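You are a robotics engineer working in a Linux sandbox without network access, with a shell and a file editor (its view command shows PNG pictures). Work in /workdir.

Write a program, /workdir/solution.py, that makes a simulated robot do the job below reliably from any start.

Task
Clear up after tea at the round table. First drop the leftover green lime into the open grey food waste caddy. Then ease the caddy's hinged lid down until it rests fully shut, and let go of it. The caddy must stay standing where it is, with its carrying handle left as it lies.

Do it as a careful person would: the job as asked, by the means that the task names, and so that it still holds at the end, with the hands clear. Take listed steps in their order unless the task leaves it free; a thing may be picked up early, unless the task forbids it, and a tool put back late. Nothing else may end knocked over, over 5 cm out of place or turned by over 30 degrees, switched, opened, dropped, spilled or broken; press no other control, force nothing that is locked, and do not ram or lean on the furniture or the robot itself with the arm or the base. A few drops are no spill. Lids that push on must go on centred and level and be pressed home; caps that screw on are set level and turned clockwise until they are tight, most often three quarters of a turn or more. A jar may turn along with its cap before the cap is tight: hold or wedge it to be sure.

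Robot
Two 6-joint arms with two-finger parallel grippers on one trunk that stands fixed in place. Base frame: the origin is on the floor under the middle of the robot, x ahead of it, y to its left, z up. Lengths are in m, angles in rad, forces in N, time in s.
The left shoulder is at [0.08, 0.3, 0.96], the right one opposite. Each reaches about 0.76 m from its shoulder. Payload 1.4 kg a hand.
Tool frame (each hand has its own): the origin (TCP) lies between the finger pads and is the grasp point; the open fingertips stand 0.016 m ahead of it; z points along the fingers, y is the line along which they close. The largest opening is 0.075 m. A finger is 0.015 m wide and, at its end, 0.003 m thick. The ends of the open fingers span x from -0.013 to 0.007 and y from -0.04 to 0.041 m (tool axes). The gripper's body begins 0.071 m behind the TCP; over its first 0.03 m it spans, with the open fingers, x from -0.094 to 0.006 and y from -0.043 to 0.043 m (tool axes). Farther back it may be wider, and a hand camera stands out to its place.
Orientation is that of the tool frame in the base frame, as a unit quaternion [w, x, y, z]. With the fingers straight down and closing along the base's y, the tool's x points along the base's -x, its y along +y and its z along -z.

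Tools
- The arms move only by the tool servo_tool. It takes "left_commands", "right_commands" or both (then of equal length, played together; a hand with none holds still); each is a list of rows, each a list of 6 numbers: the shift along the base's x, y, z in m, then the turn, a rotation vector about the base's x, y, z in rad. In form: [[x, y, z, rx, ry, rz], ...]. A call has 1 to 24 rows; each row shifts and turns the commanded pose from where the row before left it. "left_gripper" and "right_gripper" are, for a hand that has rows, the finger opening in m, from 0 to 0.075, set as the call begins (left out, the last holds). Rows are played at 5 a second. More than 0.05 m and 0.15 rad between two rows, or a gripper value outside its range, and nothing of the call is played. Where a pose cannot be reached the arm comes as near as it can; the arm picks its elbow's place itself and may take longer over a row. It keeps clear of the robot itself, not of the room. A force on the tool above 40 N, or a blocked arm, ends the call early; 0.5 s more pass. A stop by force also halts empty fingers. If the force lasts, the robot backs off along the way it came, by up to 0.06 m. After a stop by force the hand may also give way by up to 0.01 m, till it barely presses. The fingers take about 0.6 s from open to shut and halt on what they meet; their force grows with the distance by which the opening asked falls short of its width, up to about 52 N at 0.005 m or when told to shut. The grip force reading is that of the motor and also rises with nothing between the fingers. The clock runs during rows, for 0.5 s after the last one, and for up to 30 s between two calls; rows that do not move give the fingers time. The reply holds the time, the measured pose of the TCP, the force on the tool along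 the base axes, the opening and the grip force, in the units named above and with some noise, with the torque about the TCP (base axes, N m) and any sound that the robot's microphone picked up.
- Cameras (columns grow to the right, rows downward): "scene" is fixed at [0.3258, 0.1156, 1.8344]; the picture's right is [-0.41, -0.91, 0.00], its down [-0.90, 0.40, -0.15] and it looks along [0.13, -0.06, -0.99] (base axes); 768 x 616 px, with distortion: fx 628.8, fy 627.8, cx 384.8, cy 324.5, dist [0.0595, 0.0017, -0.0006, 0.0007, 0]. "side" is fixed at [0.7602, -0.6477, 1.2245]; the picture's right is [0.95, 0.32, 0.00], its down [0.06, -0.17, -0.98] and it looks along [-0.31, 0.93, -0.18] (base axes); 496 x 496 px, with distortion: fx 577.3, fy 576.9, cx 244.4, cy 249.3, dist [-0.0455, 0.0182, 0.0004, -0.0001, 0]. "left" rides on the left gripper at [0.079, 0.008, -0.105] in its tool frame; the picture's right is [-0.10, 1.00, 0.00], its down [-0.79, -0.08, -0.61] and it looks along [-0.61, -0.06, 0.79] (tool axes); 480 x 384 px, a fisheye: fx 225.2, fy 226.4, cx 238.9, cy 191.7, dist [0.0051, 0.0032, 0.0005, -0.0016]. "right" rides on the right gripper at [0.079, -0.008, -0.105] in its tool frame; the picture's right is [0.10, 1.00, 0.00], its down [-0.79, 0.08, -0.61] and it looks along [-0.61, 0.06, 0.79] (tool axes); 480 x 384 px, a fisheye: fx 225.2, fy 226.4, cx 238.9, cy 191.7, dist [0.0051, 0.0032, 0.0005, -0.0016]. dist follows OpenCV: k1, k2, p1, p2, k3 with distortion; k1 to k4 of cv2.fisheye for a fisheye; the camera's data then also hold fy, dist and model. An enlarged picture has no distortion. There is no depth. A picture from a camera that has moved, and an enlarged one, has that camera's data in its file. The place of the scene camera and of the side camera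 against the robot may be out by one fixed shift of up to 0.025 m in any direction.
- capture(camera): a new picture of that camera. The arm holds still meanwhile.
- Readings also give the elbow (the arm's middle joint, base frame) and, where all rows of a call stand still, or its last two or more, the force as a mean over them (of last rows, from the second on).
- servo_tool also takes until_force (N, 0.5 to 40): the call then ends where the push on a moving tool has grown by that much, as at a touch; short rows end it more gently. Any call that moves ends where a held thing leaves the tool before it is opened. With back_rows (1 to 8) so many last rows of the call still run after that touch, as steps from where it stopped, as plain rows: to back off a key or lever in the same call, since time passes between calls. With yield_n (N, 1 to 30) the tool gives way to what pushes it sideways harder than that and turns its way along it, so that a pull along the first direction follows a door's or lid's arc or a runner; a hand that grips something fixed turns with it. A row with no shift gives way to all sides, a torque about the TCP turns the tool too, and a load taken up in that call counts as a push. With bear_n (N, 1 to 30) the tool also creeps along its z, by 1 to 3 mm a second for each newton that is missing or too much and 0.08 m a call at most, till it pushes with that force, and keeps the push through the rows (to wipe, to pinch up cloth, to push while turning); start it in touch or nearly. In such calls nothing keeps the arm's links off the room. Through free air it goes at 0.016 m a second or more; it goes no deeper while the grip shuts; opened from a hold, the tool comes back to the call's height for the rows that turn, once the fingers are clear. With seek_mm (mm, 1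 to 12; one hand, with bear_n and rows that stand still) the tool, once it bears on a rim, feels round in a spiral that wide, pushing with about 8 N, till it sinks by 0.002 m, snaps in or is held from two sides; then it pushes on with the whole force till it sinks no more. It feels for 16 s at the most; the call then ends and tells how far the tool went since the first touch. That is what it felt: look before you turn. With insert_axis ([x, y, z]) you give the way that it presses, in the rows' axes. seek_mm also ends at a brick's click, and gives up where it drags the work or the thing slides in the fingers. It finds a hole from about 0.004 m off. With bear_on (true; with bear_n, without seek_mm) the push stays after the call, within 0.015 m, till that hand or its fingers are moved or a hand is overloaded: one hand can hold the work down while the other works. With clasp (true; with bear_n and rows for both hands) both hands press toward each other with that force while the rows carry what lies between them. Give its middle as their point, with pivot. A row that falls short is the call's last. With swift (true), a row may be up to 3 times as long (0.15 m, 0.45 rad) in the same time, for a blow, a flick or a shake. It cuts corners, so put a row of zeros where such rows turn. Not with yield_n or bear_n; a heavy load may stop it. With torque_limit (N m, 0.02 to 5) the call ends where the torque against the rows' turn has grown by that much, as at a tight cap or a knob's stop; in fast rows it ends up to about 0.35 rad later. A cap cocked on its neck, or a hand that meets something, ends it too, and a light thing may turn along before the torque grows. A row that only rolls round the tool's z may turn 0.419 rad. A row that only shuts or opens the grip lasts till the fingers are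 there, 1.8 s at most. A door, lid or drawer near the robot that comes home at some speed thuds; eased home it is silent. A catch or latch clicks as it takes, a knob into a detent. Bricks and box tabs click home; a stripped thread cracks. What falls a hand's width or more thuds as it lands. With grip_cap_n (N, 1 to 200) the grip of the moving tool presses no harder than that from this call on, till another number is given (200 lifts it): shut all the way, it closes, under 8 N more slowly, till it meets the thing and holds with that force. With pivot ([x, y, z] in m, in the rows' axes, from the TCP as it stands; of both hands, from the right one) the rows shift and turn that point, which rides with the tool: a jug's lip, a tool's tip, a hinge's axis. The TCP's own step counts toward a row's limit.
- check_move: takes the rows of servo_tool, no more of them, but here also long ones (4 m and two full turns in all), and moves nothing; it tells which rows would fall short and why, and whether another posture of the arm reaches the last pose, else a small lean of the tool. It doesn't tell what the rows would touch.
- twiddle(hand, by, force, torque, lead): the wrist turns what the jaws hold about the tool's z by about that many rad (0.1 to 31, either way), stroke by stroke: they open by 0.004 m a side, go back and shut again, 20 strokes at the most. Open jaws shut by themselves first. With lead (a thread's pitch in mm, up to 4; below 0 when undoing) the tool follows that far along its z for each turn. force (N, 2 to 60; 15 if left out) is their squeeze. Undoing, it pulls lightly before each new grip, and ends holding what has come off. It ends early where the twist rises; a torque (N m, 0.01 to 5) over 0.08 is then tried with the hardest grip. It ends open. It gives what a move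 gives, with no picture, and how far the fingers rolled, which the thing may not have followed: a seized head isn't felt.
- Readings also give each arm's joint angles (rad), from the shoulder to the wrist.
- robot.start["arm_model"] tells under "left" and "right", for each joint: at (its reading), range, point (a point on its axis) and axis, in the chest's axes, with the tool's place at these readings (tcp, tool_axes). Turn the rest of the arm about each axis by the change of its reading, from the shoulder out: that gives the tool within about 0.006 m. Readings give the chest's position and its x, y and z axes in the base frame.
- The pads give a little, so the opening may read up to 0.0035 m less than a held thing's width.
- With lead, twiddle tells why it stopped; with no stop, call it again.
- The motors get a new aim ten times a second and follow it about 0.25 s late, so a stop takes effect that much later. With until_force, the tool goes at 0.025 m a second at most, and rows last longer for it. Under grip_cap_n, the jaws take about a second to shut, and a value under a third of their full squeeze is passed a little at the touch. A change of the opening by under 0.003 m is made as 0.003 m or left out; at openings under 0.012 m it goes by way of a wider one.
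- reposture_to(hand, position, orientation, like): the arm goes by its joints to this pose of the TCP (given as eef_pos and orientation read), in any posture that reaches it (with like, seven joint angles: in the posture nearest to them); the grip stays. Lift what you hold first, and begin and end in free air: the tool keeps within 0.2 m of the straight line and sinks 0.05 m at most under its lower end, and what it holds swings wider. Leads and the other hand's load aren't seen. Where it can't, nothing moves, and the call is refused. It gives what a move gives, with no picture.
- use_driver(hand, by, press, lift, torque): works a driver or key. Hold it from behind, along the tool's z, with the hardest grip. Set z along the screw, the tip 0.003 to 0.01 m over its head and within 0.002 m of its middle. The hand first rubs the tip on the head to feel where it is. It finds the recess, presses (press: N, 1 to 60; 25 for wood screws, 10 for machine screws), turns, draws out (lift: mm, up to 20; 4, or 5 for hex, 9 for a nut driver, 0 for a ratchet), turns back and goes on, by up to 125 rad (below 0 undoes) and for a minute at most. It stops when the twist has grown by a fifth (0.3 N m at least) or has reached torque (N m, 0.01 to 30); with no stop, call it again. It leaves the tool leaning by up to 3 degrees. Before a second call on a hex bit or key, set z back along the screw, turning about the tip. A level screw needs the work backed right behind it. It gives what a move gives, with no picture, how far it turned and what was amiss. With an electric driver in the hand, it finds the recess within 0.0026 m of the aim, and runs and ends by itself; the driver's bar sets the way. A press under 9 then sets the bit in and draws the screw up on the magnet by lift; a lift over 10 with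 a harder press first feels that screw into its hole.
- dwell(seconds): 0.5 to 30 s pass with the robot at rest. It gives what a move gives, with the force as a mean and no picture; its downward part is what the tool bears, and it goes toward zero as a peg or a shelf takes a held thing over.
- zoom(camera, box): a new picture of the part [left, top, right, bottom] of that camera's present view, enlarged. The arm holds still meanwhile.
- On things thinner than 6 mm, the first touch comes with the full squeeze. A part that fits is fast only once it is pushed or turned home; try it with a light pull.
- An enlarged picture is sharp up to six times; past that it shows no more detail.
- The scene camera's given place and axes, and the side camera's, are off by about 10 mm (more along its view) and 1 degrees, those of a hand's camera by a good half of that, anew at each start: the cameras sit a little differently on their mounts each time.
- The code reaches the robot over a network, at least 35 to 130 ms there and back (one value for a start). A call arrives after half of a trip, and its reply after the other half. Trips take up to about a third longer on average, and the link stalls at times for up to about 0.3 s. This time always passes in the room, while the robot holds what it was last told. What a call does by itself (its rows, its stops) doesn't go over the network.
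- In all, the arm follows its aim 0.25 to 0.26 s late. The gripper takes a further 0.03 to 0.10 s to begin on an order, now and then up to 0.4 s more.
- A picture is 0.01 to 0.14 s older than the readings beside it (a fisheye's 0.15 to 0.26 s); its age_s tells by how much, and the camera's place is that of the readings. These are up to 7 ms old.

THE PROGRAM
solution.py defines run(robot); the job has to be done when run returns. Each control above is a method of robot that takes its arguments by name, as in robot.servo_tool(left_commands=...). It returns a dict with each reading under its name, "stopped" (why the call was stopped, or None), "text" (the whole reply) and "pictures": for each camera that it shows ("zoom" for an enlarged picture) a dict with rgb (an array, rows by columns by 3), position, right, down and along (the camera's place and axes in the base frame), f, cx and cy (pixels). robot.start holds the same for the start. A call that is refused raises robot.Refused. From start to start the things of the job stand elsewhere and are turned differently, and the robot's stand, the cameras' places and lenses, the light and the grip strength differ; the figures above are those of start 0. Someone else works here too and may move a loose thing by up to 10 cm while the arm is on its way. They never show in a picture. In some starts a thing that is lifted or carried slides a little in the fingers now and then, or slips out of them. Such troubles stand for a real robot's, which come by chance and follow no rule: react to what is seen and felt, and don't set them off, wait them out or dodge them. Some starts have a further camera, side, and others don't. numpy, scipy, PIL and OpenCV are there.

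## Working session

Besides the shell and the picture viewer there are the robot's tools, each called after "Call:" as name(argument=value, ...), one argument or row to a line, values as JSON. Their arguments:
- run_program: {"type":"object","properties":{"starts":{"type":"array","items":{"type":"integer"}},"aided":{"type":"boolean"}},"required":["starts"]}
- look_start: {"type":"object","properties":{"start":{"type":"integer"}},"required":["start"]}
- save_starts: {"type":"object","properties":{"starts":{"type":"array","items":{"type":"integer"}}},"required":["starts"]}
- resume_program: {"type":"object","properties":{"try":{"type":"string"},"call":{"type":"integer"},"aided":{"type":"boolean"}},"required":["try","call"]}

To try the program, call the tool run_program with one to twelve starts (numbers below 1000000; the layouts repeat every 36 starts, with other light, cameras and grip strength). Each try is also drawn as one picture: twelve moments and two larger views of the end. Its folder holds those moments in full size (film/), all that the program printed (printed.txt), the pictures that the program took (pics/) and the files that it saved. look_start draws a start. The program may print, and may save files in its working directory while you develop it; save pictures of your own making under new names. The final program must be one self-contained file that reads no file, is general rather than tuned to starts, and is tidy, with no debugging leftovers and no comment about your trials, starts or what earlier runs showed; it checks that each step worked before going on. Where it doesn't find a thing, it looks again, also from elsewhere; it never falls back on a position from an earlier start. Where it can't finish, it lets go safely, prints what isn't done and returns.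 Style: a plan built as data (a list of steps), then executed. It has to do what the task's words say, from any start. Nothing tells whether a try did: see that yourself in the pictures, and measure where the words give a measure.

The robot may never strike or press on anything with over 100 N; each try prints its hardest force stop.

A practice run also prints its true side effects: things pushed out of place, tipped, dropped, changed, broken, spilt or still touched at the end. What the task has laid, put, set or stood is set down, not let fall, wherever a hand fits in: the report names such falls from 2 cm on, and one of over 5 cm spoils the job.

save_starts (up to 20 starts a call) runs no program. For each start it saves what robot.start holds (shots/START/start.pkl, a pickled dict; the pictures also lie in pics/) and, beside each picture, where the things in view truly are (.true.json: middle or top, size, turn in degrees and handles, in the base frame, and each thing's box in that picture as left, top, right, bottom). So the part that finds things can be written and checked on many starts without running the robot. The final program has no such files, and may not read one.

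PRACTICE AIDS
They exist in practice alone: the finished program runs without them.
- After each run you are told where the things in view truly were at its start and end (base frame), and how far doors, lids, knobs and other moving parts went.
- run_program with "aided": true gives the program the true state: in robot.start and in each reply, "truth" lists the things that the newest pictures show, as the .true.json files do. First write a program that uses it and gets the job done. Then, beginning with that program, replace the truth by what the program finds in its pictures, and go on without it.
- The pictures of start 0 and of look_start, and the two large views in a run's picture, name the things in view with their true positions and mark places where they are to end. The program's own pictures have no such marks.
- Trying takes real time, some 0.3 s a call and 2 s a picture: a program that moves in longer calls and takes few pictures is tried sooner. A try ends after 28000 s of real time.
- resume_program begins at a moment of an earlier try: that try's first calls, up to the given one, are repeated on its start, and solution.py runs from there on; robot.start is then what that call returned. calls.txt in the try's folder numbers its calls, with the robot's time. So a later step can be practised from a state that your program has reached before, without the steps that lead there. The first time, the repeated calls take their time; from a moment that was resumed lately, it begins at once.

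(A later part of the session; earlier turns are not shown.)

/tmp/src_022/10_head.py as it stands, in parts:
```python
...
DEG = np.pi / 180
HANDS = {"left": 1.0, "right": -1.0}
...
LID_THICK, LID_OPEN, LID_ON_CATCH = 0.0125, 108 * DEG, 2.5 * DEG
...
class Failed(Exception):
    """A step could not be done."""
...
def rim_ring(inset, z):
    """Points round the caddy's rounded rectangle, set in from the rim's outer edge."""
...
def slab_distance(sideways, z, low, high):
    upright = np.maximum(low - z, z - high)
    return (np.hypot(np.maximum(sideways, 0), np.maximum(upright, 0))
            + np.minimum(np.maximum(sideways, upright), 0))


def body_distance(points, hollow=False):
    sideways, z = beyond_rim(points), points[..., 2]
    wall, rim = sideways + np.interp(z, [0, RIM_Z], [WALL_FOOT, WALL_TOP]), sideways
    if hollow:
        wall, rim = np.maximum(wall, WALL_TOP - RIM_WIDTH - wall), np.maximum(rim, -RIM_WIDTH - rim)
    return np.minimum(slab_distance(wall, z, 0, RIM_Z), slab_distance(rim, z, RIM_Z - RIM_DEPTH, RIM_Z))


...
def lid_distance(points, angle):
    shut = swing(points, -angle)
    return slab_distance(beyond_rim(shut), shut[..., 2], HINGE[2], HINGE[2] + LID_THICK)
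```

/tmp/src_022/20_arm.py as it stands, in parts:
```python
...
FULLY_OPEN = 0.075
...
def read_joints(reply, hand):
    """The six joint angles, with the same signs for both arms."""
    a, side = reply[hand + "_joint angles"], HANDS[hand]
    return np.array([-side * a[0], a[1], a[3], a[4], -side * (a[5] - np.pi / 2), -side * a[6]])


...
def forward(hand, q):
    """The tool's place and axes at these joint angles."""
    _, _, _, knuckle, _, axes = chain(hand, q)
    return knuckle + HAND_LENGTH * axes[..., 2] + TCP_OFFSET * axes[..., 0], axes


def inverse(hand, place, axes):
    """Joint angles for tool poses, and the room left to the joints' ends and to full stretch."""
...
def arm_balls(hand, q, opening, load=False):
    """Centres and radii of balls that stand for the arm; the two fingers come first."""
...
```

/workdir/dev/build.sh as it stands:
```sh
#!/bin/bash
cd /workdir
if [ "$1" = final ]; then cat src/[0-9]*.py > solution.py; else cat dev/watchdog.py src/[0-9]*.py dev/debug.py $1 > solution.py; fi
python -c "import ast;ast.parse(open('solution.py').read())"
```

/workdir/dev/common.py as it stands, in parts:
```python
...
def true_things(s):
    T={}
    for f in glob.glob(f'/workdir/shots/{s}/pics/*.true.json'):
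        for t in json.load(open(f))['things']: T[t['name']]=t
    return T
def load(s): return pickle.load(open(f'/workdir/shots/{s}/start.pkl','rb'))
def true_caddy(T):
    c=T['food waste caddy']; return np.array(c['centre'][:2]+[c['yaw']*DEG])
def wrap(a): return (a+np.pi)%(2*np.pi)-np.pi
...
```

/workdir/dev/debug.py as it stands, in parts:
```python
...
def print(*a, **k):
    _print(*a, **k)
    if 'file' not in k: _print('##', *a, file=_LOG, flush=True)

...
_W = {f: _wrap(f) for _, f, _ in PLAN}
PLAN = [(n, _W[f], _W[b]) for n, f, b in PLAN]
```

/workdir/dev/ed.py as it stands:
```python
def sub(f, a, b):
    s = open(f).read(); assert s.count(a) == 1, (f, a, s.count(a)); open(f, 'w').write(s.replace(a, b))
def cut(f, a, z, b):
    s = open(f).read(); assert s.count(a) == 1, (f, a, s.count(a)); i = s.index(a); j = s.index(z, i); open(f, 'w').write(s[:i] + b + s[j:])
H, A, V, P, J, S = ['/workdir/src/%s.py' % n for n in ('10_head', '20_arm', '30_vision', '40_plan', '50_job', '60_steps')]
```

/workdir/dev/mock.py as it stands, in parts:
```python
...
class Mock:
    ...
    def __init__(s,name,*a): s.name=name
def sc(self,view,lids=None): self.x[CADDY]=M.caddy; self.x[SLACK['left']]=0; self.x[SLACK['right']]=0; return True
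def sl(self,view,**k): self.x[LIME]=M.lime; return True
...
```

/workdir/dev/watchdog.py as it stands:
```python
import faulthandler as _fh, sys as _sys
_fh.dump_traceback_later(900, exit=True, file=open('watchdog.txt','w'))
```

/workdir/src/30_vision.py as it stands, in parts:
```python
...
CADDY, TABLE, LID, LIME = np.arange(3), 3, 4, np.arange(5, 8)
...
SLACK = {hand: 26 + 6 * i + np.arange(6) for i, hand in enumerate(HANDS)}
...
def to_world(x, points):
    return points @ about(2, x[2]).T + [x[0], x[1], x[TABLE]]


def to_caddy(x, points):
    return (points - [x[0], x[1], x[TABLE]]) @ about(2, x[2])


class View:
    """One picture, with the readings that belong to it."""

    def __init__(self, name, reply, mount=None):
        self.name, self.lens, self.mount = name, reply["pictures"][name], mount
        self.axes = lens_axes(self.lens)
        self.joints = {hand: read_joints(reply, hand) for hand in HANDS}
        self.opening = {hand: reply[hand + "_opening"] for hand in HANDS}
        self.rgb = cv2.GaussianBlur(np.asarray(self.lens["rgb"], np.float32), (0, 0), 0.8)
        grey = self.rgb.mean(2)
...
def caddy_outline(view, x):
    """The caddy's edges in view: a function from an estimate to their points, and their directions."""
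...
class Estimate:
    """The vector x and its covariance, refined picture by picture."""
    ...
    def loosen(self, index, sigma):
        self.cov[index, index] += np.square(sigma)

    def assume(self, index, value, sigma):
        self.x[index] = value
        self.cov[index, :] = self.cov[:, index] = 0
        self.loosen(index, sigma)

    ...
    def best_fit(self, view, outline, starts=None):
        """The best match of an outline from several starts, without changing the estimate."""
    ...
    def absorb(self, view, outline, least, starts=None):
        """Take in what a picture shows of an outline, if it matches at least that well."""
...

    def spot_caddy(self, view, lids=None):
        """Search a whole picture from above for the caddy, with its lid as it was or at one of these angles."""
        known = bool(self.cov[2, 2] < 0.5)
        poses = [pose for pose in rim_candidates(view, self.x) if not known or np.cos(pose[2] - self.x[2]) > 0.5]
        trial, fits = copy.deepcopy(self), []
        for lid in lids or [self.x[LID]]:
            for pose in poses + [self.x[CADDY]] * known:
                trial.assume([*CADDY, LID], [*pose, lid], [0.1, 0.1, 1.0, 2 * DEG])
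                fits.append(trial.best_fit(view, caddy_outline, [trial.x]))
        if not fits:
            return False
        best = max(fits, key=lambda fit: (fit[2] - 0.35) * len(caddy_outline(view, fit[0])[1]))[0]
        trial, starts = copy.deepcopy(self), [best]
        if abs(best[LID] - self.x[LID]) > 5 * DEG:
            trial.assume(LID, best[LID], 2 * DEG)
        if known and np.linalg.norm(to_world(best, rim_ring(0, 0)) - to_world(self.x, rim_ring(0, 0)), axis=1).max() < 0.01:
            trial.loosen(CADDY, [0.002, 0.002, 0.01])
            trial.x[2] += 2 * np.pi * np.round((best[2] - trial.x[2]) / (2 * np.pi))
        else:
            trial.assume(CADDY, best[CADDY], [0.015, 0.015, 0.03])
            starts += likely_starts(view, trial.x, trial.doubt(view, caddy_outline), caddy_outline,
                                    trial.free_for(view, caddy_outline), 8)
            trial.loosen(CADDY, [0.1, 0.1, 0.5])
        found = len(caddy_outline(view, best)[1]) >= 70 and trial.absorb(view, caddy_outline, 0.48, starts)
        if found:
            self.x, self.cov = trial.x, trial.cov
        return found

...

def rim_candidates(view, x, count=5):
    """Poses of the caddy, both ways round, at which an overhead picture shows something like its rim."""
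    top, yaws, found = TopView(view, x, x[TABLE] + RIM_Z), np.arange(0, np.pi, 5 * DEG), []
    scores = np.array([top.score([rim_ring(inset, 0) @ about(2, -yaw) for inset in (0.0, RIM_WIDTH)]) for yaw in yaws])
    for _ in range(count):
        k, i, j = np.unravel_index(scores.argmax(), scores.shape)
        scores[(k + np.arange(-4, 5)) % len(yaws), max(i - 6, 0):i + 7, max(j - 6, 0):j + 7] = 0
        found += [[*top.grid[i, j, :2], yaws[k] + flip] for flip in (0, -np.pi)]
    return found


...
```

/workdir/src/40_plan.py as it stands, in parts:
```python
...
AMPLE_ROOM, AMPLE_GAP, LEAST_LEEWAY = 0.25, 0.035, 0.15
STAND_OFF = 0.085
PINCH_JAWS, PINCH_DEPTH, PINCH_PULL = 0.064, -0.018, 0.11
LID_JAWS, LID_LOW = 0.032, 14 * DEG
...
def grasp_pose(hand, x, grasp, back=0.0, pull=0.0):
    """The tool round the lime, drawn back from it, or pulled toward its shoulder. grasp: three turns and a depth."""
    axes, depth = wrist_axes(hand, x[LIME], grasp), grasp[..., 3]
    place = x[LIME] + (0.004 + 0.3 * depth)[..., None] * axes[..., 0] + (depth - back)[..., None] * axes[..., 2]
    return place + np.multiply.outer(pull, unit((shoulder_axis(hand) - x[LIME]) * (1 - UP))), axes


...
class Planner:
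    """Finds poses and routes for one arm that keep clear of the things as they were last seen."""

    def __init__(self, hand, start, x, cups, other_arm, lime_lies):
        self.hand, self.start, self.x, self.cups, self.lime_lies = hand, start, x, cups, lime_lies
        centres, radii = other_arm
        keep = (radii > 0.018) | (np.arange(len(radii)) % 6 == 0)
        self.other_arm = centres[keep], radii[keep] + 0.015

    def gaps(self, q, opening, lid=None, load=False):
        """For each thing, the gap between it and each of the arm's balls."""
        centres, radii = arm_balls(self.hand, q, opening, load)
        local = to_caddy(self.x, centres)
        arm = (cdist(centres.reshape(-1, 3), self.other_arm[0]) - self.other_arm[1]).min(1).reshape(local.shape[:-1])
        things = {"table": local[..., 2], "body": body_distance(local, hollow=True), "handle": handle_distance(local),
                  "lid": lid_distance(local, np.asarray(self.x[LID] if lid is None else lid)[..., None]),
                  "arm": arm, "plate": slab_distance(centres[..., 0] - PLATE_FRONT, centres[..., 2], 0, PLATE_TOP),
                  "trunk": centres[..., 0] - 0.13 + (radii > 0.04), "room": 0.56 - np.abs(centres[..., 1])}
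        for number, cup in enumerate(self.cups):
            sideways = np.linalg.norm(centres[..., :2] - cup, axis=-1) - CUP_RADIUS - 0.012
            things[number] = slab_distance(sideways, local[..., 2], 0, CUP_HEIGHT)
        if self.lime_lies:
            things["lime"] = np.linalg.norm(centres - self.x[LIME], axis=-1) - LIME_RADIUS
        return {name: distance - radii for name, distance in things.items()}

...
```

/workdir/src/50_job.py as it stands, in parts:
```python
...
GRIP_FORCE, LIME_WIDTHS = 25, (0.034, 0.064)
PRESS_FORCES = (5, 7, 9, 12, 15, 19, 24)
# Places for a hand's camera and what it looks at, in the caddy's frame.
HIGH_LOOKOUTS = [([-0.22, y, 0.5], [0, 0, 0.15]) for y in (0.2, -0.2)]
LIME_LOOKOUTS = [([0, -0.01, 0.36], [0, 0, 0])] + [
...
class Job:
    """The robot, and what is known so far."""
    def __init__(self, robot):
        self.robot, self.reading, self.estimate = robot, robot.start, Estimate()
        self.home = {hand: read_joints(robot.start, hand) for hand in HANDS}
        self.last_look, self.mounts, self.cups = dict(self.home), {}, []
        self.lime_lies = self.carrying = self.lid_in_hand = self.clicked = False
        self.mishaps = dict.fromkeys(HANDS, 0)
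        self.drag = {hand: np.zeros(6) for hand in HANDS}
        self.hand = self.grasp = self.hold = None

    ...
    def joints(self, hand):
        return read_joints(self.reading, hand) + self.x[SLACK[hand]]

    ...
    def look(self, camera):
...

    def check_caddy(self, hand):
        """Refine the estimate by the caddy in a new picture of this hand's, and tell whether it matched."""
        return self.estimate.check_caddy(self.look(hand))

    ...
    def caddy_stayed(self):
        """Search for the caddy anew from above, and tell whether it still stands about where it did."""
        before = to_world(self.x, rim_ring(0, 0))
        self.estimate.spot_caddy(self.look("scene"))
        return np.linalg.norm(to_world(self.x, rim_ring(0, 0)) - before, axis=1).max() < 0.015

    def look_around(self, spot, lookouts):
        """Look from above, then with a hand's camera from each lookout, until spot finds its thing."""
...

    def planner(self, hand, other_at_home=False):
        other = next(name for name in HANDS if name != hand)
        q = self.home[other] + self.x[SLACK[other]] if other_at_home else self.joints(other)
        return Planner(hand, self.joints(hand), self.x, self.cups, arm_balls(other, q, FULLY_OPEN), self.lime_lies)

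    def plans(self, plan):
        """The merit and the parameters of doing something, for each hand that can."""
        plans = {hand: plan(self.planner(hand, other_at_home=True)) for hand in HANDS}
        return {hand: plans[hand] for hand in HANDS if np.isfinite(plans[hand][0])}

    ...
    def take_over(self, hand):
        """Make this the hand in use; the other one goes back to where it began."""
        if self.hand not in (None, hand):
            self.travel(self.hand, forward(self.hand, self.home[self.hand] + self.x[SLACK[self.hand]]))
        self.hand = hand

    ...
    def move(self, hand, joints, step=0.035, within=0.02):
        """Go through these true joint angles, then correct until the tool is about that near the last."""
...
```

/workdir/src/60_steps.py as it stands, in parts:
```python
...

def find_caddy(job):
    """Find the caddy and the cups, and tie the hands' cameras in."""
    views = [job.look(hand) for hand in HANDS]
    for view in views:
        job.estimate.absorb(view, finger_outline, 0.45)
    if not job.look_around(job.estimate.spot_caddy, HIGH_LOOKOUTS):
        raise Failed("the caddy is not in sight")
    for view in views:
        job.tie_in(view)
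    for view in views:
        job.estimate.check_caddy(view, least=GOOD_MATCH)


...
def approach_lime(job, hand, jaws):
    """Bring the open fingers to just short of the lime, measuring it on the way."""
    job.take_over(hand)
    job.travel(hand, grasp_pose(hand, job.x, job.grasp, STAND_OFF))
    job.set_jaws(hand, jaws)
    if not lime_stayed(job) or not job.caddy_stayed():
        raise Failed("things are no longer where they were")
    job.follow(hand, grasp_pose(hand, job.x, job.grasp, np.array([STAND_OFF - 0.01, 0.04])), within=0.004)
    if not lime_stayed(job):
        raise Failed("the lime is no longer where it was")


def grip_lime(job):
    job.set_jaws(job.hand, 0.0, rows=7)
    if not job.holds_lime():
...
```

```bash
cd /workdir; cp -r src /tmp/src_026; cat > /tmp/e.py <<'EOF'
exec(open('/workdir/dev/ed.py').read())
cut(V,'    def spot_caddy(self','    def check_caddy(self','''    def knows_caddy(self):
        return bool(self.cov[2, 2] < 0.5)

    def spot_caddy(self, view, lids=None):
        """Search a whole picture from above for the caddy, with its lid as it was or at one of these angles."""
        known = self.knows_caddy()
        poses = [pose for pose in rim_candidates(view, self.x) if not known or np.cos(pose[2] - self.x[2]) > 0.5]
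        trial, fits = copy.deepcopy(self), []
        for lid in lids or [self.x[LID]]:
            for pose in poses + [self.x[CADDY]] * known:
                trial.assume([*CADDY, LID], [*pose, lid], [0.007, 0.007, 0.05, 1.5 * DEG])
                x, _, match = trial.best_fit(view, caddy_outline)
                fits.append((x, match, len(caddy_outline(view, x)[1])))
        best, _, edges = max(fits, key=lambda fit: (fit[1] - 0.35) * fit[2])
        trial = copy.deepcopy(self)
        if abs(best[LID] - self.x[LID]) > 5 * DEG:
            trial.assume(LID, best[LID], 2 * DEG)
        if known and caddy_shift(self.x, best) < 0.01:
            trial.loosen(CADDY, [0.002, 0.002, 0.01])
            trial.x[2] += 2 * np.pi * np.round((best[2] - trial.x[2]) / (2 * np.pi))
        else:
            trial.assume(CADDY, best[CADDY], [0.1, 0.1, 0.5])
        fewest, least = (70, 0.48) if known else (140, 0.53)
        found = edges >= fewest and trial.absorb(view, caddy_outline, least, [best])
        if found:
            self.x, self.cov = trial.x, trial.cov
        return found

''')
sub(V,'''class View:
    """One picture''','''def caddy_shift(x, y):
    """How far apart two estimates have the caddy's rim."""
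    return np.linalg.norm(to_world(x, rim_ring(0, 0)) - to_world(y, rim_ring(0, 0)), axis=1).max()


class View:
    """One picture''')
sub(V,"def rim_candidates(view, x, count=5):","def rim_candidates(view, x, count=4):")
sub(J,'''        before = to_world(self.x, rim_ring(0, 0))
        self.estimate.spot_caddy(self.look("scene"))
        return np.linalg.norm(to_world(self.x, rim_ring(0, 0)) - before, axis=1).max() < 0.015
''','''        before = self.x.copy()
        self.estimate.spot_caddy(self.look("scene"))
        return caddy_shift(before, self.x) < 0.015
''')
# rest poses
sub(J,'''        self.home = {hand: read_joints(robot.start, hand) for hand in HANDS}
        self.last_look, self.mounts, self.cups = dict(self.home), {}, []
''','''        self.last_look = {hand: read_joints(robot.start, hand) for hand in HANDS}
        self.rest, self.mounts, self.cups = {}, {}, []
        for hand, side in HANDS.items():
            place, axes = forward(hand, read_joints(robot.start, hand))
            self.rest[hand] = inverse(hand, place + REST_SHIFT * [1, side, 1], axes)[0]
''')
sub(J,'''PRESS_FORCES =''','''REST_SHIFT = np.array([-0.04, 0.05, 0.0])
PRESS_FORCES =''')
sub(J,'''    def planner(self, hand, other_at_home=False):
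        other = next(name for name in HANDS if name != hand)
        q = self.home[other] + self.x[SLACK[other]] if other_at_home else self.joints(other)
        return Planner(hand, self.joints(hand), self.x, self.cups, arm_balls(other, q, FULLY_OPEN), self.lime_lies)
''','''    def planner(self, hand, other_at_rest=False):
        other = next(name for name in HANDS if name != hand)
        q = self.rest[other] + self.x[SLACK[other]] if other_at_rest else self.joints(other)
        return Planner(hand, self.joints(hand), self.estimate, self.cups, arm_balls(other, q, FULLY_OPEN), self.lime_lies)
''')
sub(J,"other_at_home=True","other_at_rest=True")
sub(J,'''the other one goes back to where it began."""''','''the other one goes back to rest."""''')
sub(J,"self.home[self.hand]","self.rest[self.hand]")
sub(J,"HIGH_LOOKOUTS = [([-0.22, y, 0.5], [0, 0, 0.15]) for y in (0.2, -0.2)]","HIGH_LOOKOUTS = [([-0.24, y, 0.54], [0, 0, 0.15]) for y in (0.25, -0.25)]")
sub(P,'''    def __init__(self, hand, start, x, cups, other_arm, lime_lies):
        self.hand, self.start, self.x, self.cups, self.lime_lies = hand, start, x, cups, lime_lies
''','''    def __init__(self, hand, start, estimate, cups, other_arm, lime_lies):
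        self.hand, self.start, self.cups, self.lime_lies = hand, start, cups, lime_lies
        self.x, self.knows_caddy = estimate.x, estimate.knows_caddy()
''')
sub(P,'''        if self.lime_lies:
''','''        if not self.knows_caddy:
            sideways = np.linalg.norm(local[..., :2], axis=-1) - UNSEEN_RADIUS
            things["unseen"] = slab_distance(sideways, local[..., 2], 0, UNSEEN_HEIGHT)
        if self.lime_lies:
''')
sub(P,'''STAND_OFF = 0.085
''','''UNSEEN_RADIUS, UNSEEN_HEIGHT = 0.3, 0.39
STAND_OFF = 0.085
''')
sub(S,'''def find_caddy(job):''','''def make_room(job):
    """Draw both hands back and outward, out of the way of the lid and of the overhead camera."""
    for hand in HANDS:
        job.move(hand, job.rest[hand] + job.x[SLACK[hand]])


def find_caddy(job):''')
sub(S,'''PLAN = [
''','''PLAN = [
    ("make room", make_room, make_room),
''')
sub(S,'''        raise Failed("the lime is no longer where it was")
''','''        raise Failed("the lime is no longer where it was")
    gaps = job.planner(hand).gaps(inverse(hand, *grasp_pose(hand, job.x, job.grasp))[0], jaws)
    if min(gap.min() for name, gap in gaps.items() if name not in ("table", "lime")) < -0.002:
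        raise Failed("the hand has no room round the lime")
''')
EOF
python /tmp/e.py; grep -n "home" src/*.py dev/debug.py dev/mkfaults.py | cut -c1-150; grep -l "Planner(" dev/*.py
cat > dev/t_spot.py <<'EOF'
exec(open('dev/common.py').read())
cv2.setNumThreads(1)
part=int(sys.argv[1]); noise=float(sys.argv[2])
_bf=Estimate.best_fit; last=[0]
def bf(self,*a,**k):
    r=_bf(self,*a,**k); last[0]=r[2]; return r
Estimate.best_fit=bf
for s in [int(a) for a in sys.argv[3:]] or sorted(int(s) for s in os.listdir('shots'))[part::2]:
    d=load(s); T=true_things(s); t=time.time(); E=Estimate(); tc=true_caddy(T); R=np.random.default_rng(s+int(noise*1e4))
    L=d['pictures']['scene']; L['position']=np.array(L['position'])+noise*np.array(L['along'])*R.choice([-1,1])
    v=View('scene',d); ok=E.spot_caddy(v); e=E.x[:3]-tc; e[2]=wrap(e[2]); m=last[0]; x0=E.x.copy()
    ok2=E.spot_caddy(v,[LID_OPEN,LID_ON_CATCH])
    bad=not ok or not ok2 or abs(e[2])>0.08 or np.linalg.norm(e[:2])>0.06 or caddy_shift(x0,E.x)>0.005 or E.x[LID]<1
    print(s,'BAD' if bad else 'ok','%.2f %.2f'%(m,last[0]),(e*[1000,1000,1/DEG]).round(),'%.1f'%(caddy_shift(x0,E.x)*1000),'%.1fs'%(time.time()-t),flush=True)
EOF
export OMP_NUM_THREADS=1 OPENBLAS_NUM_THREADS=1
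for n in 0 0.025; do (timeout 250 python dev/t_spot.py 0 $n > /tmp/t0.txt &  timeout 250 python dev/t_spot.py 1 $n > /tmp/t1.txt; wait); echo noise $n; cat /tmp/t0.txt /tmp/t1.txt | wc -l; cat /tmp/t0.txt /tmp/t1.txt | sort -k3 -n | head -4;  grep -h BAD /tmp/t0.txt /tmp/t1.txt; done
```

```text
src/60_steps.py:236:    ("press the lid home", press_lid, take_lid),
dev/t_16.py
dev/t_moved.py
dev/t_plan.py
dev/t_probe3.py
noise 0
56
25 ok 0.61 0.61 [ 5.  2. -1.] 0.9 5.0s
75 ok 0.62 0.62 [-3. -7. -0.] 1.2 5.3s
36 ok 0.63 0.63 [-1.  8. -0.] 2.7 4.9s
17 ok 0.64 0.64 [-1.  1. -0.] 0.8 5.1s
noise 0.025
56
17 ok 0.62 0.62 [ 7.  2. -0.] 0.6 5.3s
75 ok 0.62 0.62 [-7. -9. -0.] 1.0 5.2s
36 ok 0.63 0.64 [-5.  7. -0.] 2.5 5.3s
41 ok 0.63 0.64 [ 19. -12.  -0.] 2.1 5.8s
```

```bash
cd /workdir; python - <<'EOF'
exec(open('/workdir/dev/ed.py').read())
sub('/workdir/dev/mock.py',"def sc(self,view,lids=None): self.x[CADDY]=M.caddy;","def sc(self,view,lids=None): self.assume(CADDY,M.caddy,0.01);")
EOF
cat > dev/t_unseen.py <<'EOF'
exec(open('dev/mock.py').read().split("if __name__")[0])
for S in [int(a) for a in sys.argv[1:]] or range(36):
    M=Mock(S); job=Job(M); x=job.x.copy(); x[CADDY]=M.caddy; worst=[9]; eyes=[]
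    _s=Mock.servo_tool
    def servo(**a):
        for h in HANDS:
            for r in a.get(h+'_commands',[]):
                out=_s(M,**{h+'_commands':[r]}); c,rad=arm_balls(h,M.q[h],0.075); l=to_caddy(x,c)
                worst[0]=min(worst[0],(np.minimum(lid_distance(l,LID_OPEN),body_distance(l))-rad).min())
        return out
    M.servo_tool=servo
    make_room(job); worst[0]=9
    job.look_around(lambda v:eyes.append((v.name,forward(job.hand,M.q[job.hand])[0].round(2)) if v.name in HANDS else 0) and False,HIGH_LOOKOUTS)
    print(S,'%.0f'%(worst[0]*1000),[e for e in eyes if e],notes); notes.clear()
EOF
export OMP_NUM_THREADS=1 OPENBLAS_NUM_THREADS=1
(timeout 560 python dev/mock.py $(seq 0 2 35) > /tmp/t0.txt &  (timeout 100 python dev/t_unseen.py 3 29 12 16 1 26; timeout 460 python dev/mock.py $(seq 1 2 35)) > /tmp/t1.txt; wait); cat /tmp/t1.txt /tmp/t0.txt | cut -c1-190
```

```text
3 75 [('left', array([0.41, 0.21, 1.19])), ('right', array([ 0.41, -0.24,  1.18]))] ['l0.6/1.19', 'l0.6/1.19', 'r0.5/1.18']
29 71 [('left', array([0.41, 0.21, 1.19])), ('right', array([ 0.41, -0.24,  1.18]))] ['l0.6/1.19', 'l0.6/1.19', 'r0.6/1.19']
12 83 [('left', array([0.41, 0.21, 1.19])), ('right', array([ 0.41, -0.24,  1.18]))] ['l0.6/1.19', 'l0.6/1.19', 'r0.5/1.19']
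16 65 [('left', array([0.41, 0.21, 1.19])), ('right', array([ 0.41, -0.24,  1.18]))] ['l0.6/1.19', 'l0.6/1.19', 'r0.5/1.18']
1 92 [('left', array([0.41, 0.21, 1.19])), ('right', array([ 0.41, -0.22,  1.19]))] ['l0.6/1.19', 'l0.6/1.20', 'r0.5/1.19']
26 75 [('left', array([0.41, 0.21, 1.19])), ('right', array([ 0.41, -0.24,  1.18]))] ['l0.6/1.19', 'l0.6/1.21', 'r0.5/1.19']
1 t92 calls 32 pics 24 room 0.31 cpu 7 L0.5/0.98 R0.4/0.97 r0.9/0.89 r0.4/1.00 r1.0/1.15 rest4.3 r0.9/0.99 r0.5/1.01
3 t108 calls 43 pics 24 room 0.19 cpu 8 L1.1/1.05 R1.1/1.18 l0.6/0.89 l1.1/1.25 l1.1/1.21 r0.7/1.12 rest3.4 r0.9/0.99 r0.4/1.01
5 t87 calls 34 pics 24 room 0.23 cpu 6 L0.5/0.97 R0.4/0.98 l0.2/0.89 l0.5/0.98 l0.5/1.08 rest3.3 l1.1/0.99 l0.7/1.00
7 t93 calls 37 pics 24 room 0.25 cpu 7 L0.8/1.03 R0.5/0.99 l0.4/0.89 l0.8/0.98 l0.5/1.13 rest3.3 l0.9/0.99 l0.7/1.00
9 t96 calls 38 pics 24 room 0.22 cpu 6 L0.4/0.98 R0.4/0.98 l0.5/0.89 l0.4/0.98 l0.8/1.14 rest5.9 l0.8/0.99 l0.6/1.00
11 t87 calls 40 pics 24 room 0.19 cpu 6 L0.9/1.22 l0.4/0.89 l0.9/1.22 l0.6/1.09 rest2.5 l0.5/0.98 l0.7/0.98
13 t94 calls 38 pics 24 room 0.15 cpu 7 L0.8/0.98 R0.6/0.99 r0.8/0.98 r0.6/0.98 r0.5/1.13 rest3.3 r1.1/0.99 r0.4/1.01
15 t104 calls 39 pics 24 room 0.23 cpu 9 L1.2/1.16 R0.6/1.03 r1.1/1.00 r0.5/0.98 r0.6/0.97 l0.4/1.10 rest2.5 l0.9/0.99 l0.7/1.01
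17 t95 calls 35 pics 24 room 0.31 cpu 8 L0.9/1.16 R0.8/1.19 r1.0/0.89 r0.8/1.19 r0.5/1.12 rest3.6 r1.0/0.99 r0.5/1.00
19 t95 calls 37 pics 24 room 0.20 cpu 6 L0.4/0.97 R0.4/0.98 r0.7/0.89 r0.4/0.97 r0.8/1.04 rest4.2 r1.0/0.99 r0.5/1.00
21 t85 calls 36 pics 24 room 0.26 cpu 6 L0.5/0.98 R0.5/0.97 l0.5/0.89 l0.5/0.98 l0.5/1.14 rest3.1 l0.6/0.99 l0.7/0.99
23 t96 calls 40 pics 24 room 0.29 cpu 8 L0.9/1.20 R0.7/1.07 l0.2/0.89 l0.8/1.17 l0.7/1.12 rest2.5 l0.9/0.99 l0.7/1.01
25 t108 calls 45 pics 24 room 0.21 cpu 10 L1.0/1.21 R0.9/1.19 l0.4/0.89 l0.9/1.20 l0.9/1.15 r0.8/1.13 rest3.5 r0.8/0.99 r0.5/1.01
27 t89 calls 37 pics 24 room 0.22 cpu 7 L0.7/0.98 R0.4/0.98 r0.6/0.89 r0.4/0.98 r0.5/0.96 l0.4/1.08 rest3.6 l0.9/0.99 l0.7/1.00
29 t112 calls 43 pics 24 room 0.25 cpu 7 L0.5/0.98 R0.5/0.98 l0.5/0.89 l0.4/0.98 l0.5/1.13 rest3.8 l1.0/0.96 r0.3/0.99 r0.3/1.00
31 t92 calls 42 pics 24 room 0.29 cpu 8 L0.8/0.97 R0.5/0.98 r0.9/0.98 r0.5/0.97 r0.5/0.97 l0.3/1.10 rest3.5 l1.1/0.96 r0.4/0.99 r0.4/1.00
33 t83 calls 33 pics 24 room 0.27 cpu 7 L0.5/0.99 R0.4/0.97 r0.7/0.89 r0.4/0.98 r0.5/0.97 l0.4/1.08 rest3.4 l1.0/0.96 r0.4/0.99 r0.4/1.00
35 t91 calls 32 pics 24 room 0.17 cpu 6 L0.6/0.99 R0.3/0.97 r0.7/0.89 r0.4/0.97 r0.6/1.14 rest3.4 r1.1/0.99 r0.6/1.00
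0 t86 calls 33 pics 24 room 0.25 cpu 8 L1.1/1.16 R0.7/1.07 r0.8/0.89 r0.8/1.16 r0.5/1.14 rest3.6 r1.0/0.99 r0.6/1.00
2 t104 calls 37 pics 24 room 0.25 cpu 7 L0.5/0.98 R0.4/0.97 r0.7/0.89 r0.4/0.98 r0.5/0.96 l0.4/1.09 rest4.1 l1.0/0.96 r0.5/0.99 r0.5/1.00
4 t93 calls 39 pics 24 room 0.26 cpu 6 L0.6/0.98 R0.4/0.98 r0.8/0.89 r0.4/0.98 r0.5/1.15 rest3.4 r0.8/0.99 r0.6/1.01
6 t96 calls 35 pics 24 room 0.23 cpu 8 L1.3/0.99 R0.6/0.97 l0.3/0.89 l1.1/1.00 l0.7/1.17 rest5.0 l0.9/0.99 l0.7/1.01
8 t85 calls 31 pics 24 room 0.25 cpu 6 L0.6/0.98 R0.5/0.98 l0.4/0.89 l0.6/0.98 l0.6/1.14 rest3.5 l0.9/0.99 l0.7/1.01
10 t93 calls 39 pics 24 room 0.24 cpu 8 L0.5/0.99 R0.6/0.98 l0.7/0.89 l0.6/0.98 l0.6/1.07 rest4.1 l1.0/1.00 r0.7/0.99 r0.7/0.99
12 t81 calls 31 pics 24 room 0.24 cpu 6 L0.6/0.98 R0.5/0.98 r0.7/0.89 r0.4/0.98 r0.5/0.96 l0.7/1.04 rest4.3 l0.8/0.96 r0.4/0.99 r0.4/1.00
14 t84 calls 33 pics 24 room 0.24 cpu 6 L0.6/0.98 R0.3/0.98 l0.3/0.89 l0.5/0.97 l0.5/1.13 rest3.1 l0.9/0.99 l0.6/1.00
16 t113 calls 45 pics 30 room 0.15 cpu 5 l0.7/0.89 L0.4/0.97 l0.4/0.82 l0.4/0.98 l0.4/1.13 rest3.1 l0.7/0.99 l0.5/1.01
18 t88 calls 30 pics 24 room 0.21 cpu 6 L0.6/0.97 R0.4/0.98 r0.7/0.89 r0.4/0.98 r0.8/0.97 l0.5/1.08 rest3.5 l1.1/0.99 l0.6/1.00
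20 t83 calls 32 pics 24 room 0.28 cpu 6 L0.4/0.98 R0.4/0.97 r0.6/0.89 r0.4/0.98 r0.5/1.14 rest4.2 r1.0/0.99 r0.6/1.00
22 t78 calls 32 pics 24 room 0.26 cpu 6 L0.6/0.98 R0.5/0.98 r0.6/0.89 r0.5/0.98 r0.4/1.11 rest3.5 r0.9/0.99 r0.7/1.00
24 t93 calls 34 pics 24 room 0.20 cpu 6 L0.5/0.98 R0.5/0.98 l0.4/0.89 l0.5/0.98 l0.6/1.07 rest4.4 l1.0/0.99 l0.7/1.01
26 t100 calls 38 pics 24 room 0.25 cpu 6 L0.4/0.98 l0.4/0.89 l0.3/0.98 l0.6/0.97 r0.4/1.12 rest5.4 r0.9/0.99 r0.6/1.01
28 t92 calls 39 pics 24 room 0.24 cpu 8 L0.5/0.98 R0.9/1.17 l0.8/0.89 l0.5/0.98 l0.6/1.09 rest2.8 l1.1/1.01 r0.5/0.99 r0.5/1.00
30 t107 calls 41 pics 24 room 0.24 cpu 7 L1.2/1.06 R0.4/0.98 l0.3/0.88 l0.8/1.00 l0.6/1.15 rest3.1 l0.6/0.99 l0.8/1.01
32 t86 calls 37 pics 24 room 0.26 cpu 6 L0.6/1.01 R0.6/1.05 l0.5/0.89 l0.6/1.00 l0.5/1.14 rest2.5 l1.0/0.96 r0.5/0.99 r0.5/1.01
34 t86 calls 30 pics 24 room 0.28 cpu 6 L0.3/0.98 R0.5/0.99 l0.7/0.89 l0.3/0.98 l0.6/1.11 rest3.5 l1.0/0.99 l0.6/1.00
```

```bash
cd /workdir; dev/build.sh; tail -3 solution.py; cat dev/summ.py
```

```text
    return g
_W = {f: _wrap(f) for _, f, _ in PLAN}
PLAN = [(n, _W[f], _W[b]) for n, f, b in PLAN]
import sys,re,glob
for d in sorted(glob.glob('/workdir/runs/%s_start*'%sys.argv[1]),key=lambda s:int(s.split('start')[-1])):
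    L=open(d+'/log.txt').read().split('\n'); out=[]; step=''; lids=[]; fits={}; cad=None; n=0; fz=0
    for l in L:
        if l.startswith('## step'): step=l.split()[-1][:5]; continue
        if l.startswith('##'):
            if 'is shut' not in l: out.append('<'+l[3:70]+'>')
            continue
        m=re.match(r'\s+fit (\w+) caddy (\w+) match ([\d.]+) n (\d+)',l)
        if m: fits[(n,m[1])]=m[1][0]+('' if m[2]=='True' else '!')+m[3][2:]; continue
        m=re.match(r'(\d+) t[\d.]+ (.*?) [lr] \[.*?\] op (\S+) Fz (\S+) lid (\S+) (\[.*?\])? ?(\[.*?\])?(.*)',l)
        if not m: continue
        n=int(m[1])
        if m[5]!='None' and step=='ease_' and (not lids or abs(lids[-1]-float(m[5]))>0.2): lids.append(float(m[5]))
        if step=='press': fz=max(fz,abs(float(m[4])))
        if m[6]:
            c=eval(m[6])
            if cad and max(abs(c[0]-cad[0]),abs(c[1]-cad[1]))>0.0015: out.append('%d:%s caddy moved %.0f,%.0f'%(n,step,1000*(c[0]-cad[0]),1000*(c[1]-cad[1])))
            cad=c
        if m[8].strip(): out.append('%d:%s %s'%(n,step,m[8].strip()[:40]))
    print(d.split('/')[-1][4:],'|',' '.join(fits.values()),'| lid',*lids,'| Fz',fz,'|','; '.join(out))
```

Call:
run_program(
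  starts=[75,101,111,48,232,37,98,53,94,83],
  aided=true,
)

```text
start 75: the program ran to its end; ended at 148 s after 70 calls; force stops 0; side effects: none; picture: runs/028_start75/film.png
truly, at the start (base frame, m): lime middle [0.437, -0.015, 0.744], turned -163.0 degrees; food waste caddy middle [0.548, -0.139, 0.819], turned 26.0 degrees; food waste caddy lid middle [0.491, -0.022, 1.004], turned to 108.0 degrees (shut 0.0, open 108.0); food waste caddy handle middle [0.507, -0.055, 0.878], turned to -94.0 degrees (shut -94.0, open 94.0); cornflower teacup middle [0.723, -0.283, 0.754], turned -59.0 degrees
truly, at the end (base frame, m): lime middle [0.568, -0.078, 0.749], turned -1.0 degrees; food waste caddy middle [0.549, -0.138, 0.819], turned 26.0 degrees; food waste caddy lid middle [0.55, -0.139, 0.92], turned to -0.0 degrees (shut 0.0, open 108.0); food waste caddy handle middle [0.509, -0.054, 0.878], turned to -94.0 degrees (shut -94.0, open 94.0); cornflower teacup middle [0.723, -0.283, 0.754], turned -59.0 degrees; cloth-bound book middle [0.059, -0.63, 0.995], turned 137.0 degrees; cloth-bound book middle [0.092, -0.662, 1.0], turned 134.0 degrees; cloth-bound book middle [0.122, -0.695, 1.006], turned 134.0 degrees; cloth-bound book middle [0.156, -0.727, 1.011], turned 134.0 degrees
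truly, parts that move: food waste caddy lid turns from 0 (shut) to 108 (open) degrees: 108 at the start, -0 to 108 on the way, -0 at the end; food waste caddy handle turns from -94 (shut) to 94 (open) degrees: -94 at the start, -94 to -94 on the way, -94 at the end
The lime is in the caddy, and the lid is shut.

start 101: the program ran to its end; ended at 148 s after 69 calls; force stops 0; side effects: none; picture: runs/028_start101/film.png
truly, at the start (base frame, m): lime middle [0.408, 0.112, 0.744], turned 76.0 degrees; food waste caddy middle [0.544, -0.174, 0.819], turned -54.0 degrees; food waste caddy lid middle [0.65, -0.097, 1.004], turned to 108.0 degrees (shut 0.0, open 108.0); food waste caddy handle middle [0.62, -0.119, 0.878], turned to -94.0 degrees (shut -94.0, open 94.0); cornflower teacup middle [0.775, -0.256, 0.754], turned -59.0 degrees
truly, at the end (base frame, m): lime middle [0.544, -0.183, 0.748], turned 34.0 degrees; food waste caddy middle [0.544, -0.174, 0.819], turned -54.0 degrees; food waste caddy lid middle [0.544, -0.174, 0.92], turned to -0.0 degrees (shut 0.0, open 108.0); food waste caddy handle middle [0.62, -0.119, 0.878], turned to -94.0 degrees (shut -94.0, open 94.0); cloth-bound book middle [0.057, -0.627, 1.0], turned 134.0 degrees; cloth-bound book middle [0.024, -0.594, 0.995], turned 137.0 degrees; cloth-bound book middle [0.087, -0.66, 1.006], turned 134.0 degrees; cloth-bound book middle [0.121, -0.691, 1.011], turned 134.0 degrees; cornflower teacup middle [0.775, -0.256, 0.754], turned -59.0 degrees; cloth-bound book middle [0.153, -0.724, 1.017], turned 135.0 degrees
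truly, parts that move: food waste caddy lid turns from 0 (shut) to 108 (open) degrees: 108 at the start, -0 to 108 on the way, -0 at the end; food waste caddy handle turns from -94 (shut) to 94 (open) degrees: -94 at the start, -94 to -94 on the way, -94 at the end
The lime is in the caddy, and the lid is shut.

start 111: the program ran to its end; ended at 136 s after 65 calls; force stops 0; side effects: none; picture: runs/028_start111/film.png
truly, at the start (base frame, m): lime middle [0.437, -0.015, 0.744], turned -163.0 degrees; food waste caddy middle [0.548, -0.139, 0.819], turned 26.0 degrees; food waste caddy lid middle [0.491, -0.022, 1.004], turned to 108.0 degrees (shut 0.0, open 108.0); food waste caddy handle middle [0.507, -0.055, 0.878], turned to -94.0 degrees (shut -94.0, open 94.0); cornflower teacup middle [0.723, -0.283, 0.754], turned -59.0 degrees
truly, at the end (base frame, m): lime middle [0.563, -0.076, 0.751], turned 17.0 degrees; food waste caddy middle [0.549, -0.137, 0.819], turned 26.0 degrees; food waste caddy lid middle [0.55, -0.138, 0.92], turned to -0.0 degrees (shut 0.0, open 108.0); food waste caddy handle middle [0.509, -0.053, 0.878], turned to -94.0 degrees (shut -94.0, open 94.0); cornflower teacup middle [0.723, -0.283, 0.754], turned -59.0 degrees; cloth-bound book middle [0.059, -0.63, 0.995], turned 137.0 degrees; cloth-bound book middle [0.092, -0.662, 1.0], turned 134.0 degrees; cloth-bound book middle [0.122, -0.695, 1.006], turned 134.0 degrees; cloth-bound book middle [0.156, -0.727, 1.011], turned 134.0 degrees
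truly, parts that move: food waste caddy lid turns from 0 (shut) to 108 (open) degrees: 108 at the start, -0 to 108 on the way, -0 at the end; food waste caddy handle turns from -94 (shut) to 94 (open) degrees: -94 at the start, -94 to -94 on the way, -94 at the end
The lime is in the caddy, and the lid is shut.

start 48: the program ran to its end; ended at 150 s after 69 calls; force stops 0; side effects: none; picture: runs/028_start48/film.png
truly, at the start (base frame, m): lime middle [0.371, 0.047, 0.744], turned -56.0 degrees; food waste caddy middle [0.56, -0.137, 0.819], turned -78.0 degrees; food waste caddy lid middle [0.688, -0.11, 1.004], turned to 108.0 degrees (shut 0.0, open 108.0); food waste caddy handle middle [0.652, -0.118, 0.878], turned to -94.0 degrees (shut -94.0, open 94.0); cornflower teacup middle [0.8, -0.206, 0.754], turned -59.0 degrees
truly, at the end (base frame, m): lime middle [0.597, -0.133, 0.751], turned -62.0 degrees; food waste caddy middle [0.563, -0.138, 0.819], turned -78.0 degrees; food waste caddy lid middle [0.562, -0.139, 0.92], turned to -0.0 degrees (shut 0.0, open 108.0); food waste caddy handle middle [0.654, -0.119, 0.878], turned to -94.0 degrees (shut -94.0, open 94.0); cloth-bound book middle [0.059, -0.63, 0.995], turned 137.0 degrees; cloth-bound book middle [0.092, -0.662, 1.0], turned 134.0 degrees; cloth-bound book middle [0.122, -0.695, 1.006], turned 134.0 degrees; cloth-bound book middle [0.156, -0.727, 1.011], turned 134.0 degrees
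truly, parts that move: food waste caddy lid turns from 0 (shut) to 108 (open) degrees: 108 at the start, -0 to 108 on the way, -0 at the end; food waste caddy handle turns from -94 (shut) to 94 (open) degrees: -94 at the start, -94 to -94 on the way, -94 at the end
The lime is in the caddy, and the lid is shut.

start 232: the program ran to its end; ended at 160 s after 86 calls; force stops 0; side effects: none; picture: runs/028_start232/film.png
truly, at the start (base frame, m): lime middle [0.752, 0.059, 0.744], turned -98.0 degrees; food waste caddy middle [0.489, -0.06, 0.819], turned 158.0 degrees; food waste caddy lid middle [0.439, -0.181, 1.004], turned to 108.0 degrees (shut 0.0, open 108.0); cornflower teacup middle [0.369, -0.243, 0.754], turned -149.0 degrees; food waste caddy handle middle [0.453, -0.147, 0.878], turned to -94.0 degrees (shut -94.0, open 94.0); marigold teacup middle [0.735, -0.298, 0.754], turned -133.0 degrees
truly, at the end (base frame, m): lime middle [0.491, -0.012, 0.749], turned 39.0 degrees; food waste caddy middle [0.489, -0.059, 0.819], turned 158.0 degrees; food waste caddy lid middle [0.49, -0.058, 0.92], turned to -0.0 degrees (shut 0.0, open 108.0); cornflower teacup middle [0.369, -0.243, 0.754], turned -149.0 degrees; food waste caddy handle middle [0.453, -0.145, 0.878], turned to -94.0 degrees (shut -94.0, open 94.0); marigold teacup middle [0.735, -0.298, 0.754], turned -133.0 degrees
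truly, parts that move: food waste caddy lid turns from 0 (shut) to 108 (open) degrees: 108 at the start, -0 to 108 on the way, -0 at the end; food waste caddy handle turns from -94 (shut) to 94 (open) degrees: -94 at the start, -94 to -94 on the way, -94 at the end
The lime is in the caddy, and the lid is shut.

start 37: the program ran to its end; ended at 179 s after 89 calls; force stops 0; side effects: none; picture: runs/028_start37/film.png
truly, at the start (base frame, m): lime middle [0.472, 0.072, 0.744], turned 65.0 degrees; food waste caddy middle [0.565, -0.146, 0.819], turned -117.0 degrees; food waste caddy lid middle [0.681, -0.207, 1.004], turned to 108.0 degrees (shut 0.0, open 108.0); food waste caddy handle middle [0.648, -0.19, 0.878], turned to -94.0 degrees (shut -94.0, open 94.0); cornflower teacup middle [0.778, -0.259, 0.754], turned -59.0 degrees
truly, at the end (base frame, m): lime middle [0.577, -0.079, 0.749], turned -114.0 degrees; food waste caddy middle [0.568, -0.145, 0.819], turned -117.0 degrees; food waste caddy lid middle [0.567, -0.144, 0.92], turned to -0.0 degrees (shut 0.0, open 108.0); food waste caddy handle middle [0.651, -0.188, 0.878], turned to -94.0 degrees (shut -94.0, open 94.0); cloth-bound book middle [0.057, -0.627, 1.0], turned 134.0 degrees; cloth-bound book middle [0.024, -0.594, 0.995], turned 137.0 degrees; cloth-bound book middle [0.087, -0.66, 1.006], turned 134.0 degrees; cloth-bound book middle [0.121, -0.691, 1.011], turned 134.0 degrees; cloth-bound book middle [0.153, -0.724, 1.017], turned 135.0 degrees; cornflower teacup middle [0.778, -0.259, 0.754], turned -59.0 degrees
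truly, parts that move: food waste caddy lid turns from 0 (shut) to 108 (open) degrees: 108 at the start, -0 to 108 on the way, -0 at the end; food waste caddy handle turns from -94 (shut) to 94 (open) degrees: -94 at the start, -94 to -94 on the way, -94 at the end
Could not ease the lid down: the lid has stayed open.
The lime is in the caddy, and the lid is shut.

start 98: the program ran to its end; ended at 132 s after 68 calls; force stops 0; side effects: none; picture: runs/028_start98/film.png
truly, at the start (base frame, m): lime middle [0.557, 0.18, 0.744], turned -133.0 degrees; food waste caddy middle [0.489, -0.052, 0.819], turned -167.0 degrees; food waste caddy lid middle [0.517, -0.179, 1.004], turned to 108.0 degrees (shut 0.0, open 108.0); cornflower teacup middle [0.342, -0.217, 0.754], turned -149.0 degrees; food waste caddy handle middle [0.509, -0.143, 0.878], turned to -94.0 degrees (shut -94.0, open 94.0); marigold teacup middle [0.735, -0.298, 0.754], turned -133.0 degrees
truly, at the end (base frame, m): lime middle [0.544, -0.054, 0.749], turned 20.0 degrees; food waste caddy middle [0.49, -0.051, 0.819], turned -168.0 degrees; food waste caddy lid middle [0.49, -0.051, 0.92], turned to -0.0 degrees (shut 0.0, open 108.0); cornflower teacup middle [0.342, -0.217, 0.754], turned -149.0 degrees; food waste caddy handle middle [0.51, -0.143, 0.878], turned to -94.0 degrees (shut -94.0, open 94.0); marigold teacup middle [0.735, -0.298, 0.754], turned -133.0 degrees
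truly, parts that move: food waste caddy lid turns from 0 (shut) to 108 (open) degrees: 108 at the start, -0 to 108 on the way, -0 at the end; food waste caddy handle turns from -94 (shut) to 94 (open) degrees: -94 at the start, -94 to -94 on the way, -94 at the end
The lime is in the caddy, and the lid is shut.

start 53: the program ran to its end; ended at 139 s after 67 calls; force stops 0; side effects: none; picture: runs/028_start53/film.png
truly, at the start (base frame, m): lime middle [0.451, 0.07, 0.744], turned -42.0 degrees; food waste caddy middle [0.593, -0.155, 0.819], turned 16.0 degrees; food waste caddy lid middle [0.558, -0.029, 1.004], turned to 108.0 degrees (shut 0.0, open 108.0); food waste caddy handle middle [0.568, -0.065, 0.878], turned to -94.0 degrees (shut -94.0, open 94.0); cornflower teacup middle [0.784, -0.265, 0.754], turned -59.0 degrees
truly, at the end (base frame, m): lime middle [0.659, -0.185, 0.751], turned -172.0 degrees; food waste caddy middle [0.594, -0.157, 0.819], turned 16.0 degrees; food waste caddy lid middle [0.594, -0.158, 0.92], turned to -0.0 degrees (shut 0.0, open 108.0); food waste caddy handle middle [0.569, -0.067, 0.878], turned to -94.0 degrees (shut -94.0, open 94.0); cloth-bound book middle [0.057, -0.627, 1.0], turned 134.0 degrees; cloth-bound book middle [0.087, -0.66, 1.006], turned 134.0 degrees; cloth-bound book middle [0.024, -0.594, 0.995], turned 137.0 degrees
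truly, parts that move: food waste caddy lid turns from 0 (shut) to 108 (open) degrees: 108 at the start, -0 to 108 on the way, -0 at the end; food waste caddy handle turns from -94 (shut) to 94 (open) degrees: -94 at the start, -94 to -94 on the way, -94 at the end
The lime is in the caddy, and the lid is shut.

start 94: the program ran to its end; ended at 134 s after 66 calls; force stops 0; side effects: none; picture: runs/028_start94/film.png
truly, at the start (base frame, m): lime middle [0.457, -0.029, 0.744], turned -129.0 degrees; food waste caddy middle [0.652, 0.013, 0.819], turned -123.0 degrees; food waste caddy lid middle [0.762, -0.058, 1.004], turned to 108.0 degrees (shut 0.0, open 108.0); food waste caddy handle middle [0.731, -0.038, 0.878], turned to -94.0 degrees (shut -94.0, open 94.0); cornflower teacup middle [0.796, -0.139, 0.754], turned -59.0 degrees
truly, at the end (base frame, m): lime middle [0.707, 0.041, 0.749], turned -116.0 degrees; food waste caddy middle [0.653, 0.013, 0.819], turned -123.0 degrees; food waste caddy lid middle [0.652, 0.013, 0.92], turned to -0.0 degrees (shut 0.0, open 108.0); cloth-bound book middle [0.057, -0.627, 1.0], turned 134.0 degrees; cloth-bound book middle [0.024, -0.594, 0.995], turned 137.0 degrees; cloth-bound book middle [0.087, -0.66, 1.006], turned 134.0 degrees; cloth-bound book middle [0.121, -0.691, 1.011], turned 134.0 degrees; cloth-bound book middle [0.153, -0.724, 1.017], turned 135.0 degrees
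truly, parts that move: food waste caddy lid turns from 0 (shut) to 108 (open) degrees: 108 at the start, -0 to 108 on the way, -0 at the end; food waste caddy handle turns from -94 (shut) to 94 (open) degrees: -94 at the start, -94 to -94 on the way, -94 at the end
The lime is in the caddy, and the lid is shut.

start 83: the program ran to its end; ended at 134 s after 68 calls; force stops 0; side effects: none; picture: runs/028_start83/film.png
truly, at the start (base frame, m): lime middle [0.638, 0.26, 0.744], turned -60.0 degrees; food waste caddy middle [0.658, 0.027, 0.819], turned 24.0 degrees; food waste caddy lid middle [0.604, 0.146, 1.004], turned to 108.0 degrees (shut 0.0, open 108.0); food waste caddy handle middle [0.619, 0.112, 0.878], turned to -94.0 degrees (shut -94.0, open 94.0)
truly, at the end (base frame, m): lime middle [0.718, 0.045, 0.749], turned -166.0 degrees; food waste caddy middle [0.66, 0.027, 0.819], turned 24.0 degrees; food waste caddy lid middle [0.66, 0.026, 0.92], turned to -0.0 degrees (shut 0.0, open 108.0); food waste caddy handle middle [0.622, 0.112, 0.878], turned to -94.0 degrees (shut -94.0, open 94.0); cloth-bound book middle [0.087, -0.66, 1.006], turned 134.0 degrees; cloth-bound book middle [0.121, -0.691, 1.011], turned 134.0 degrees
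truly, parts that move: food waste caddy lid turns from 0 (shut) to 108 (open) degrees: 108 at the start, -0 to 108 on the way, -0 at the end; food waste caddy handle turns from -94 (shut) to 94 (open) degrees: -94 at the start, -94 to -94 on the way, -94 at the end
The lime is in the caddy, and the lid is shut.
```

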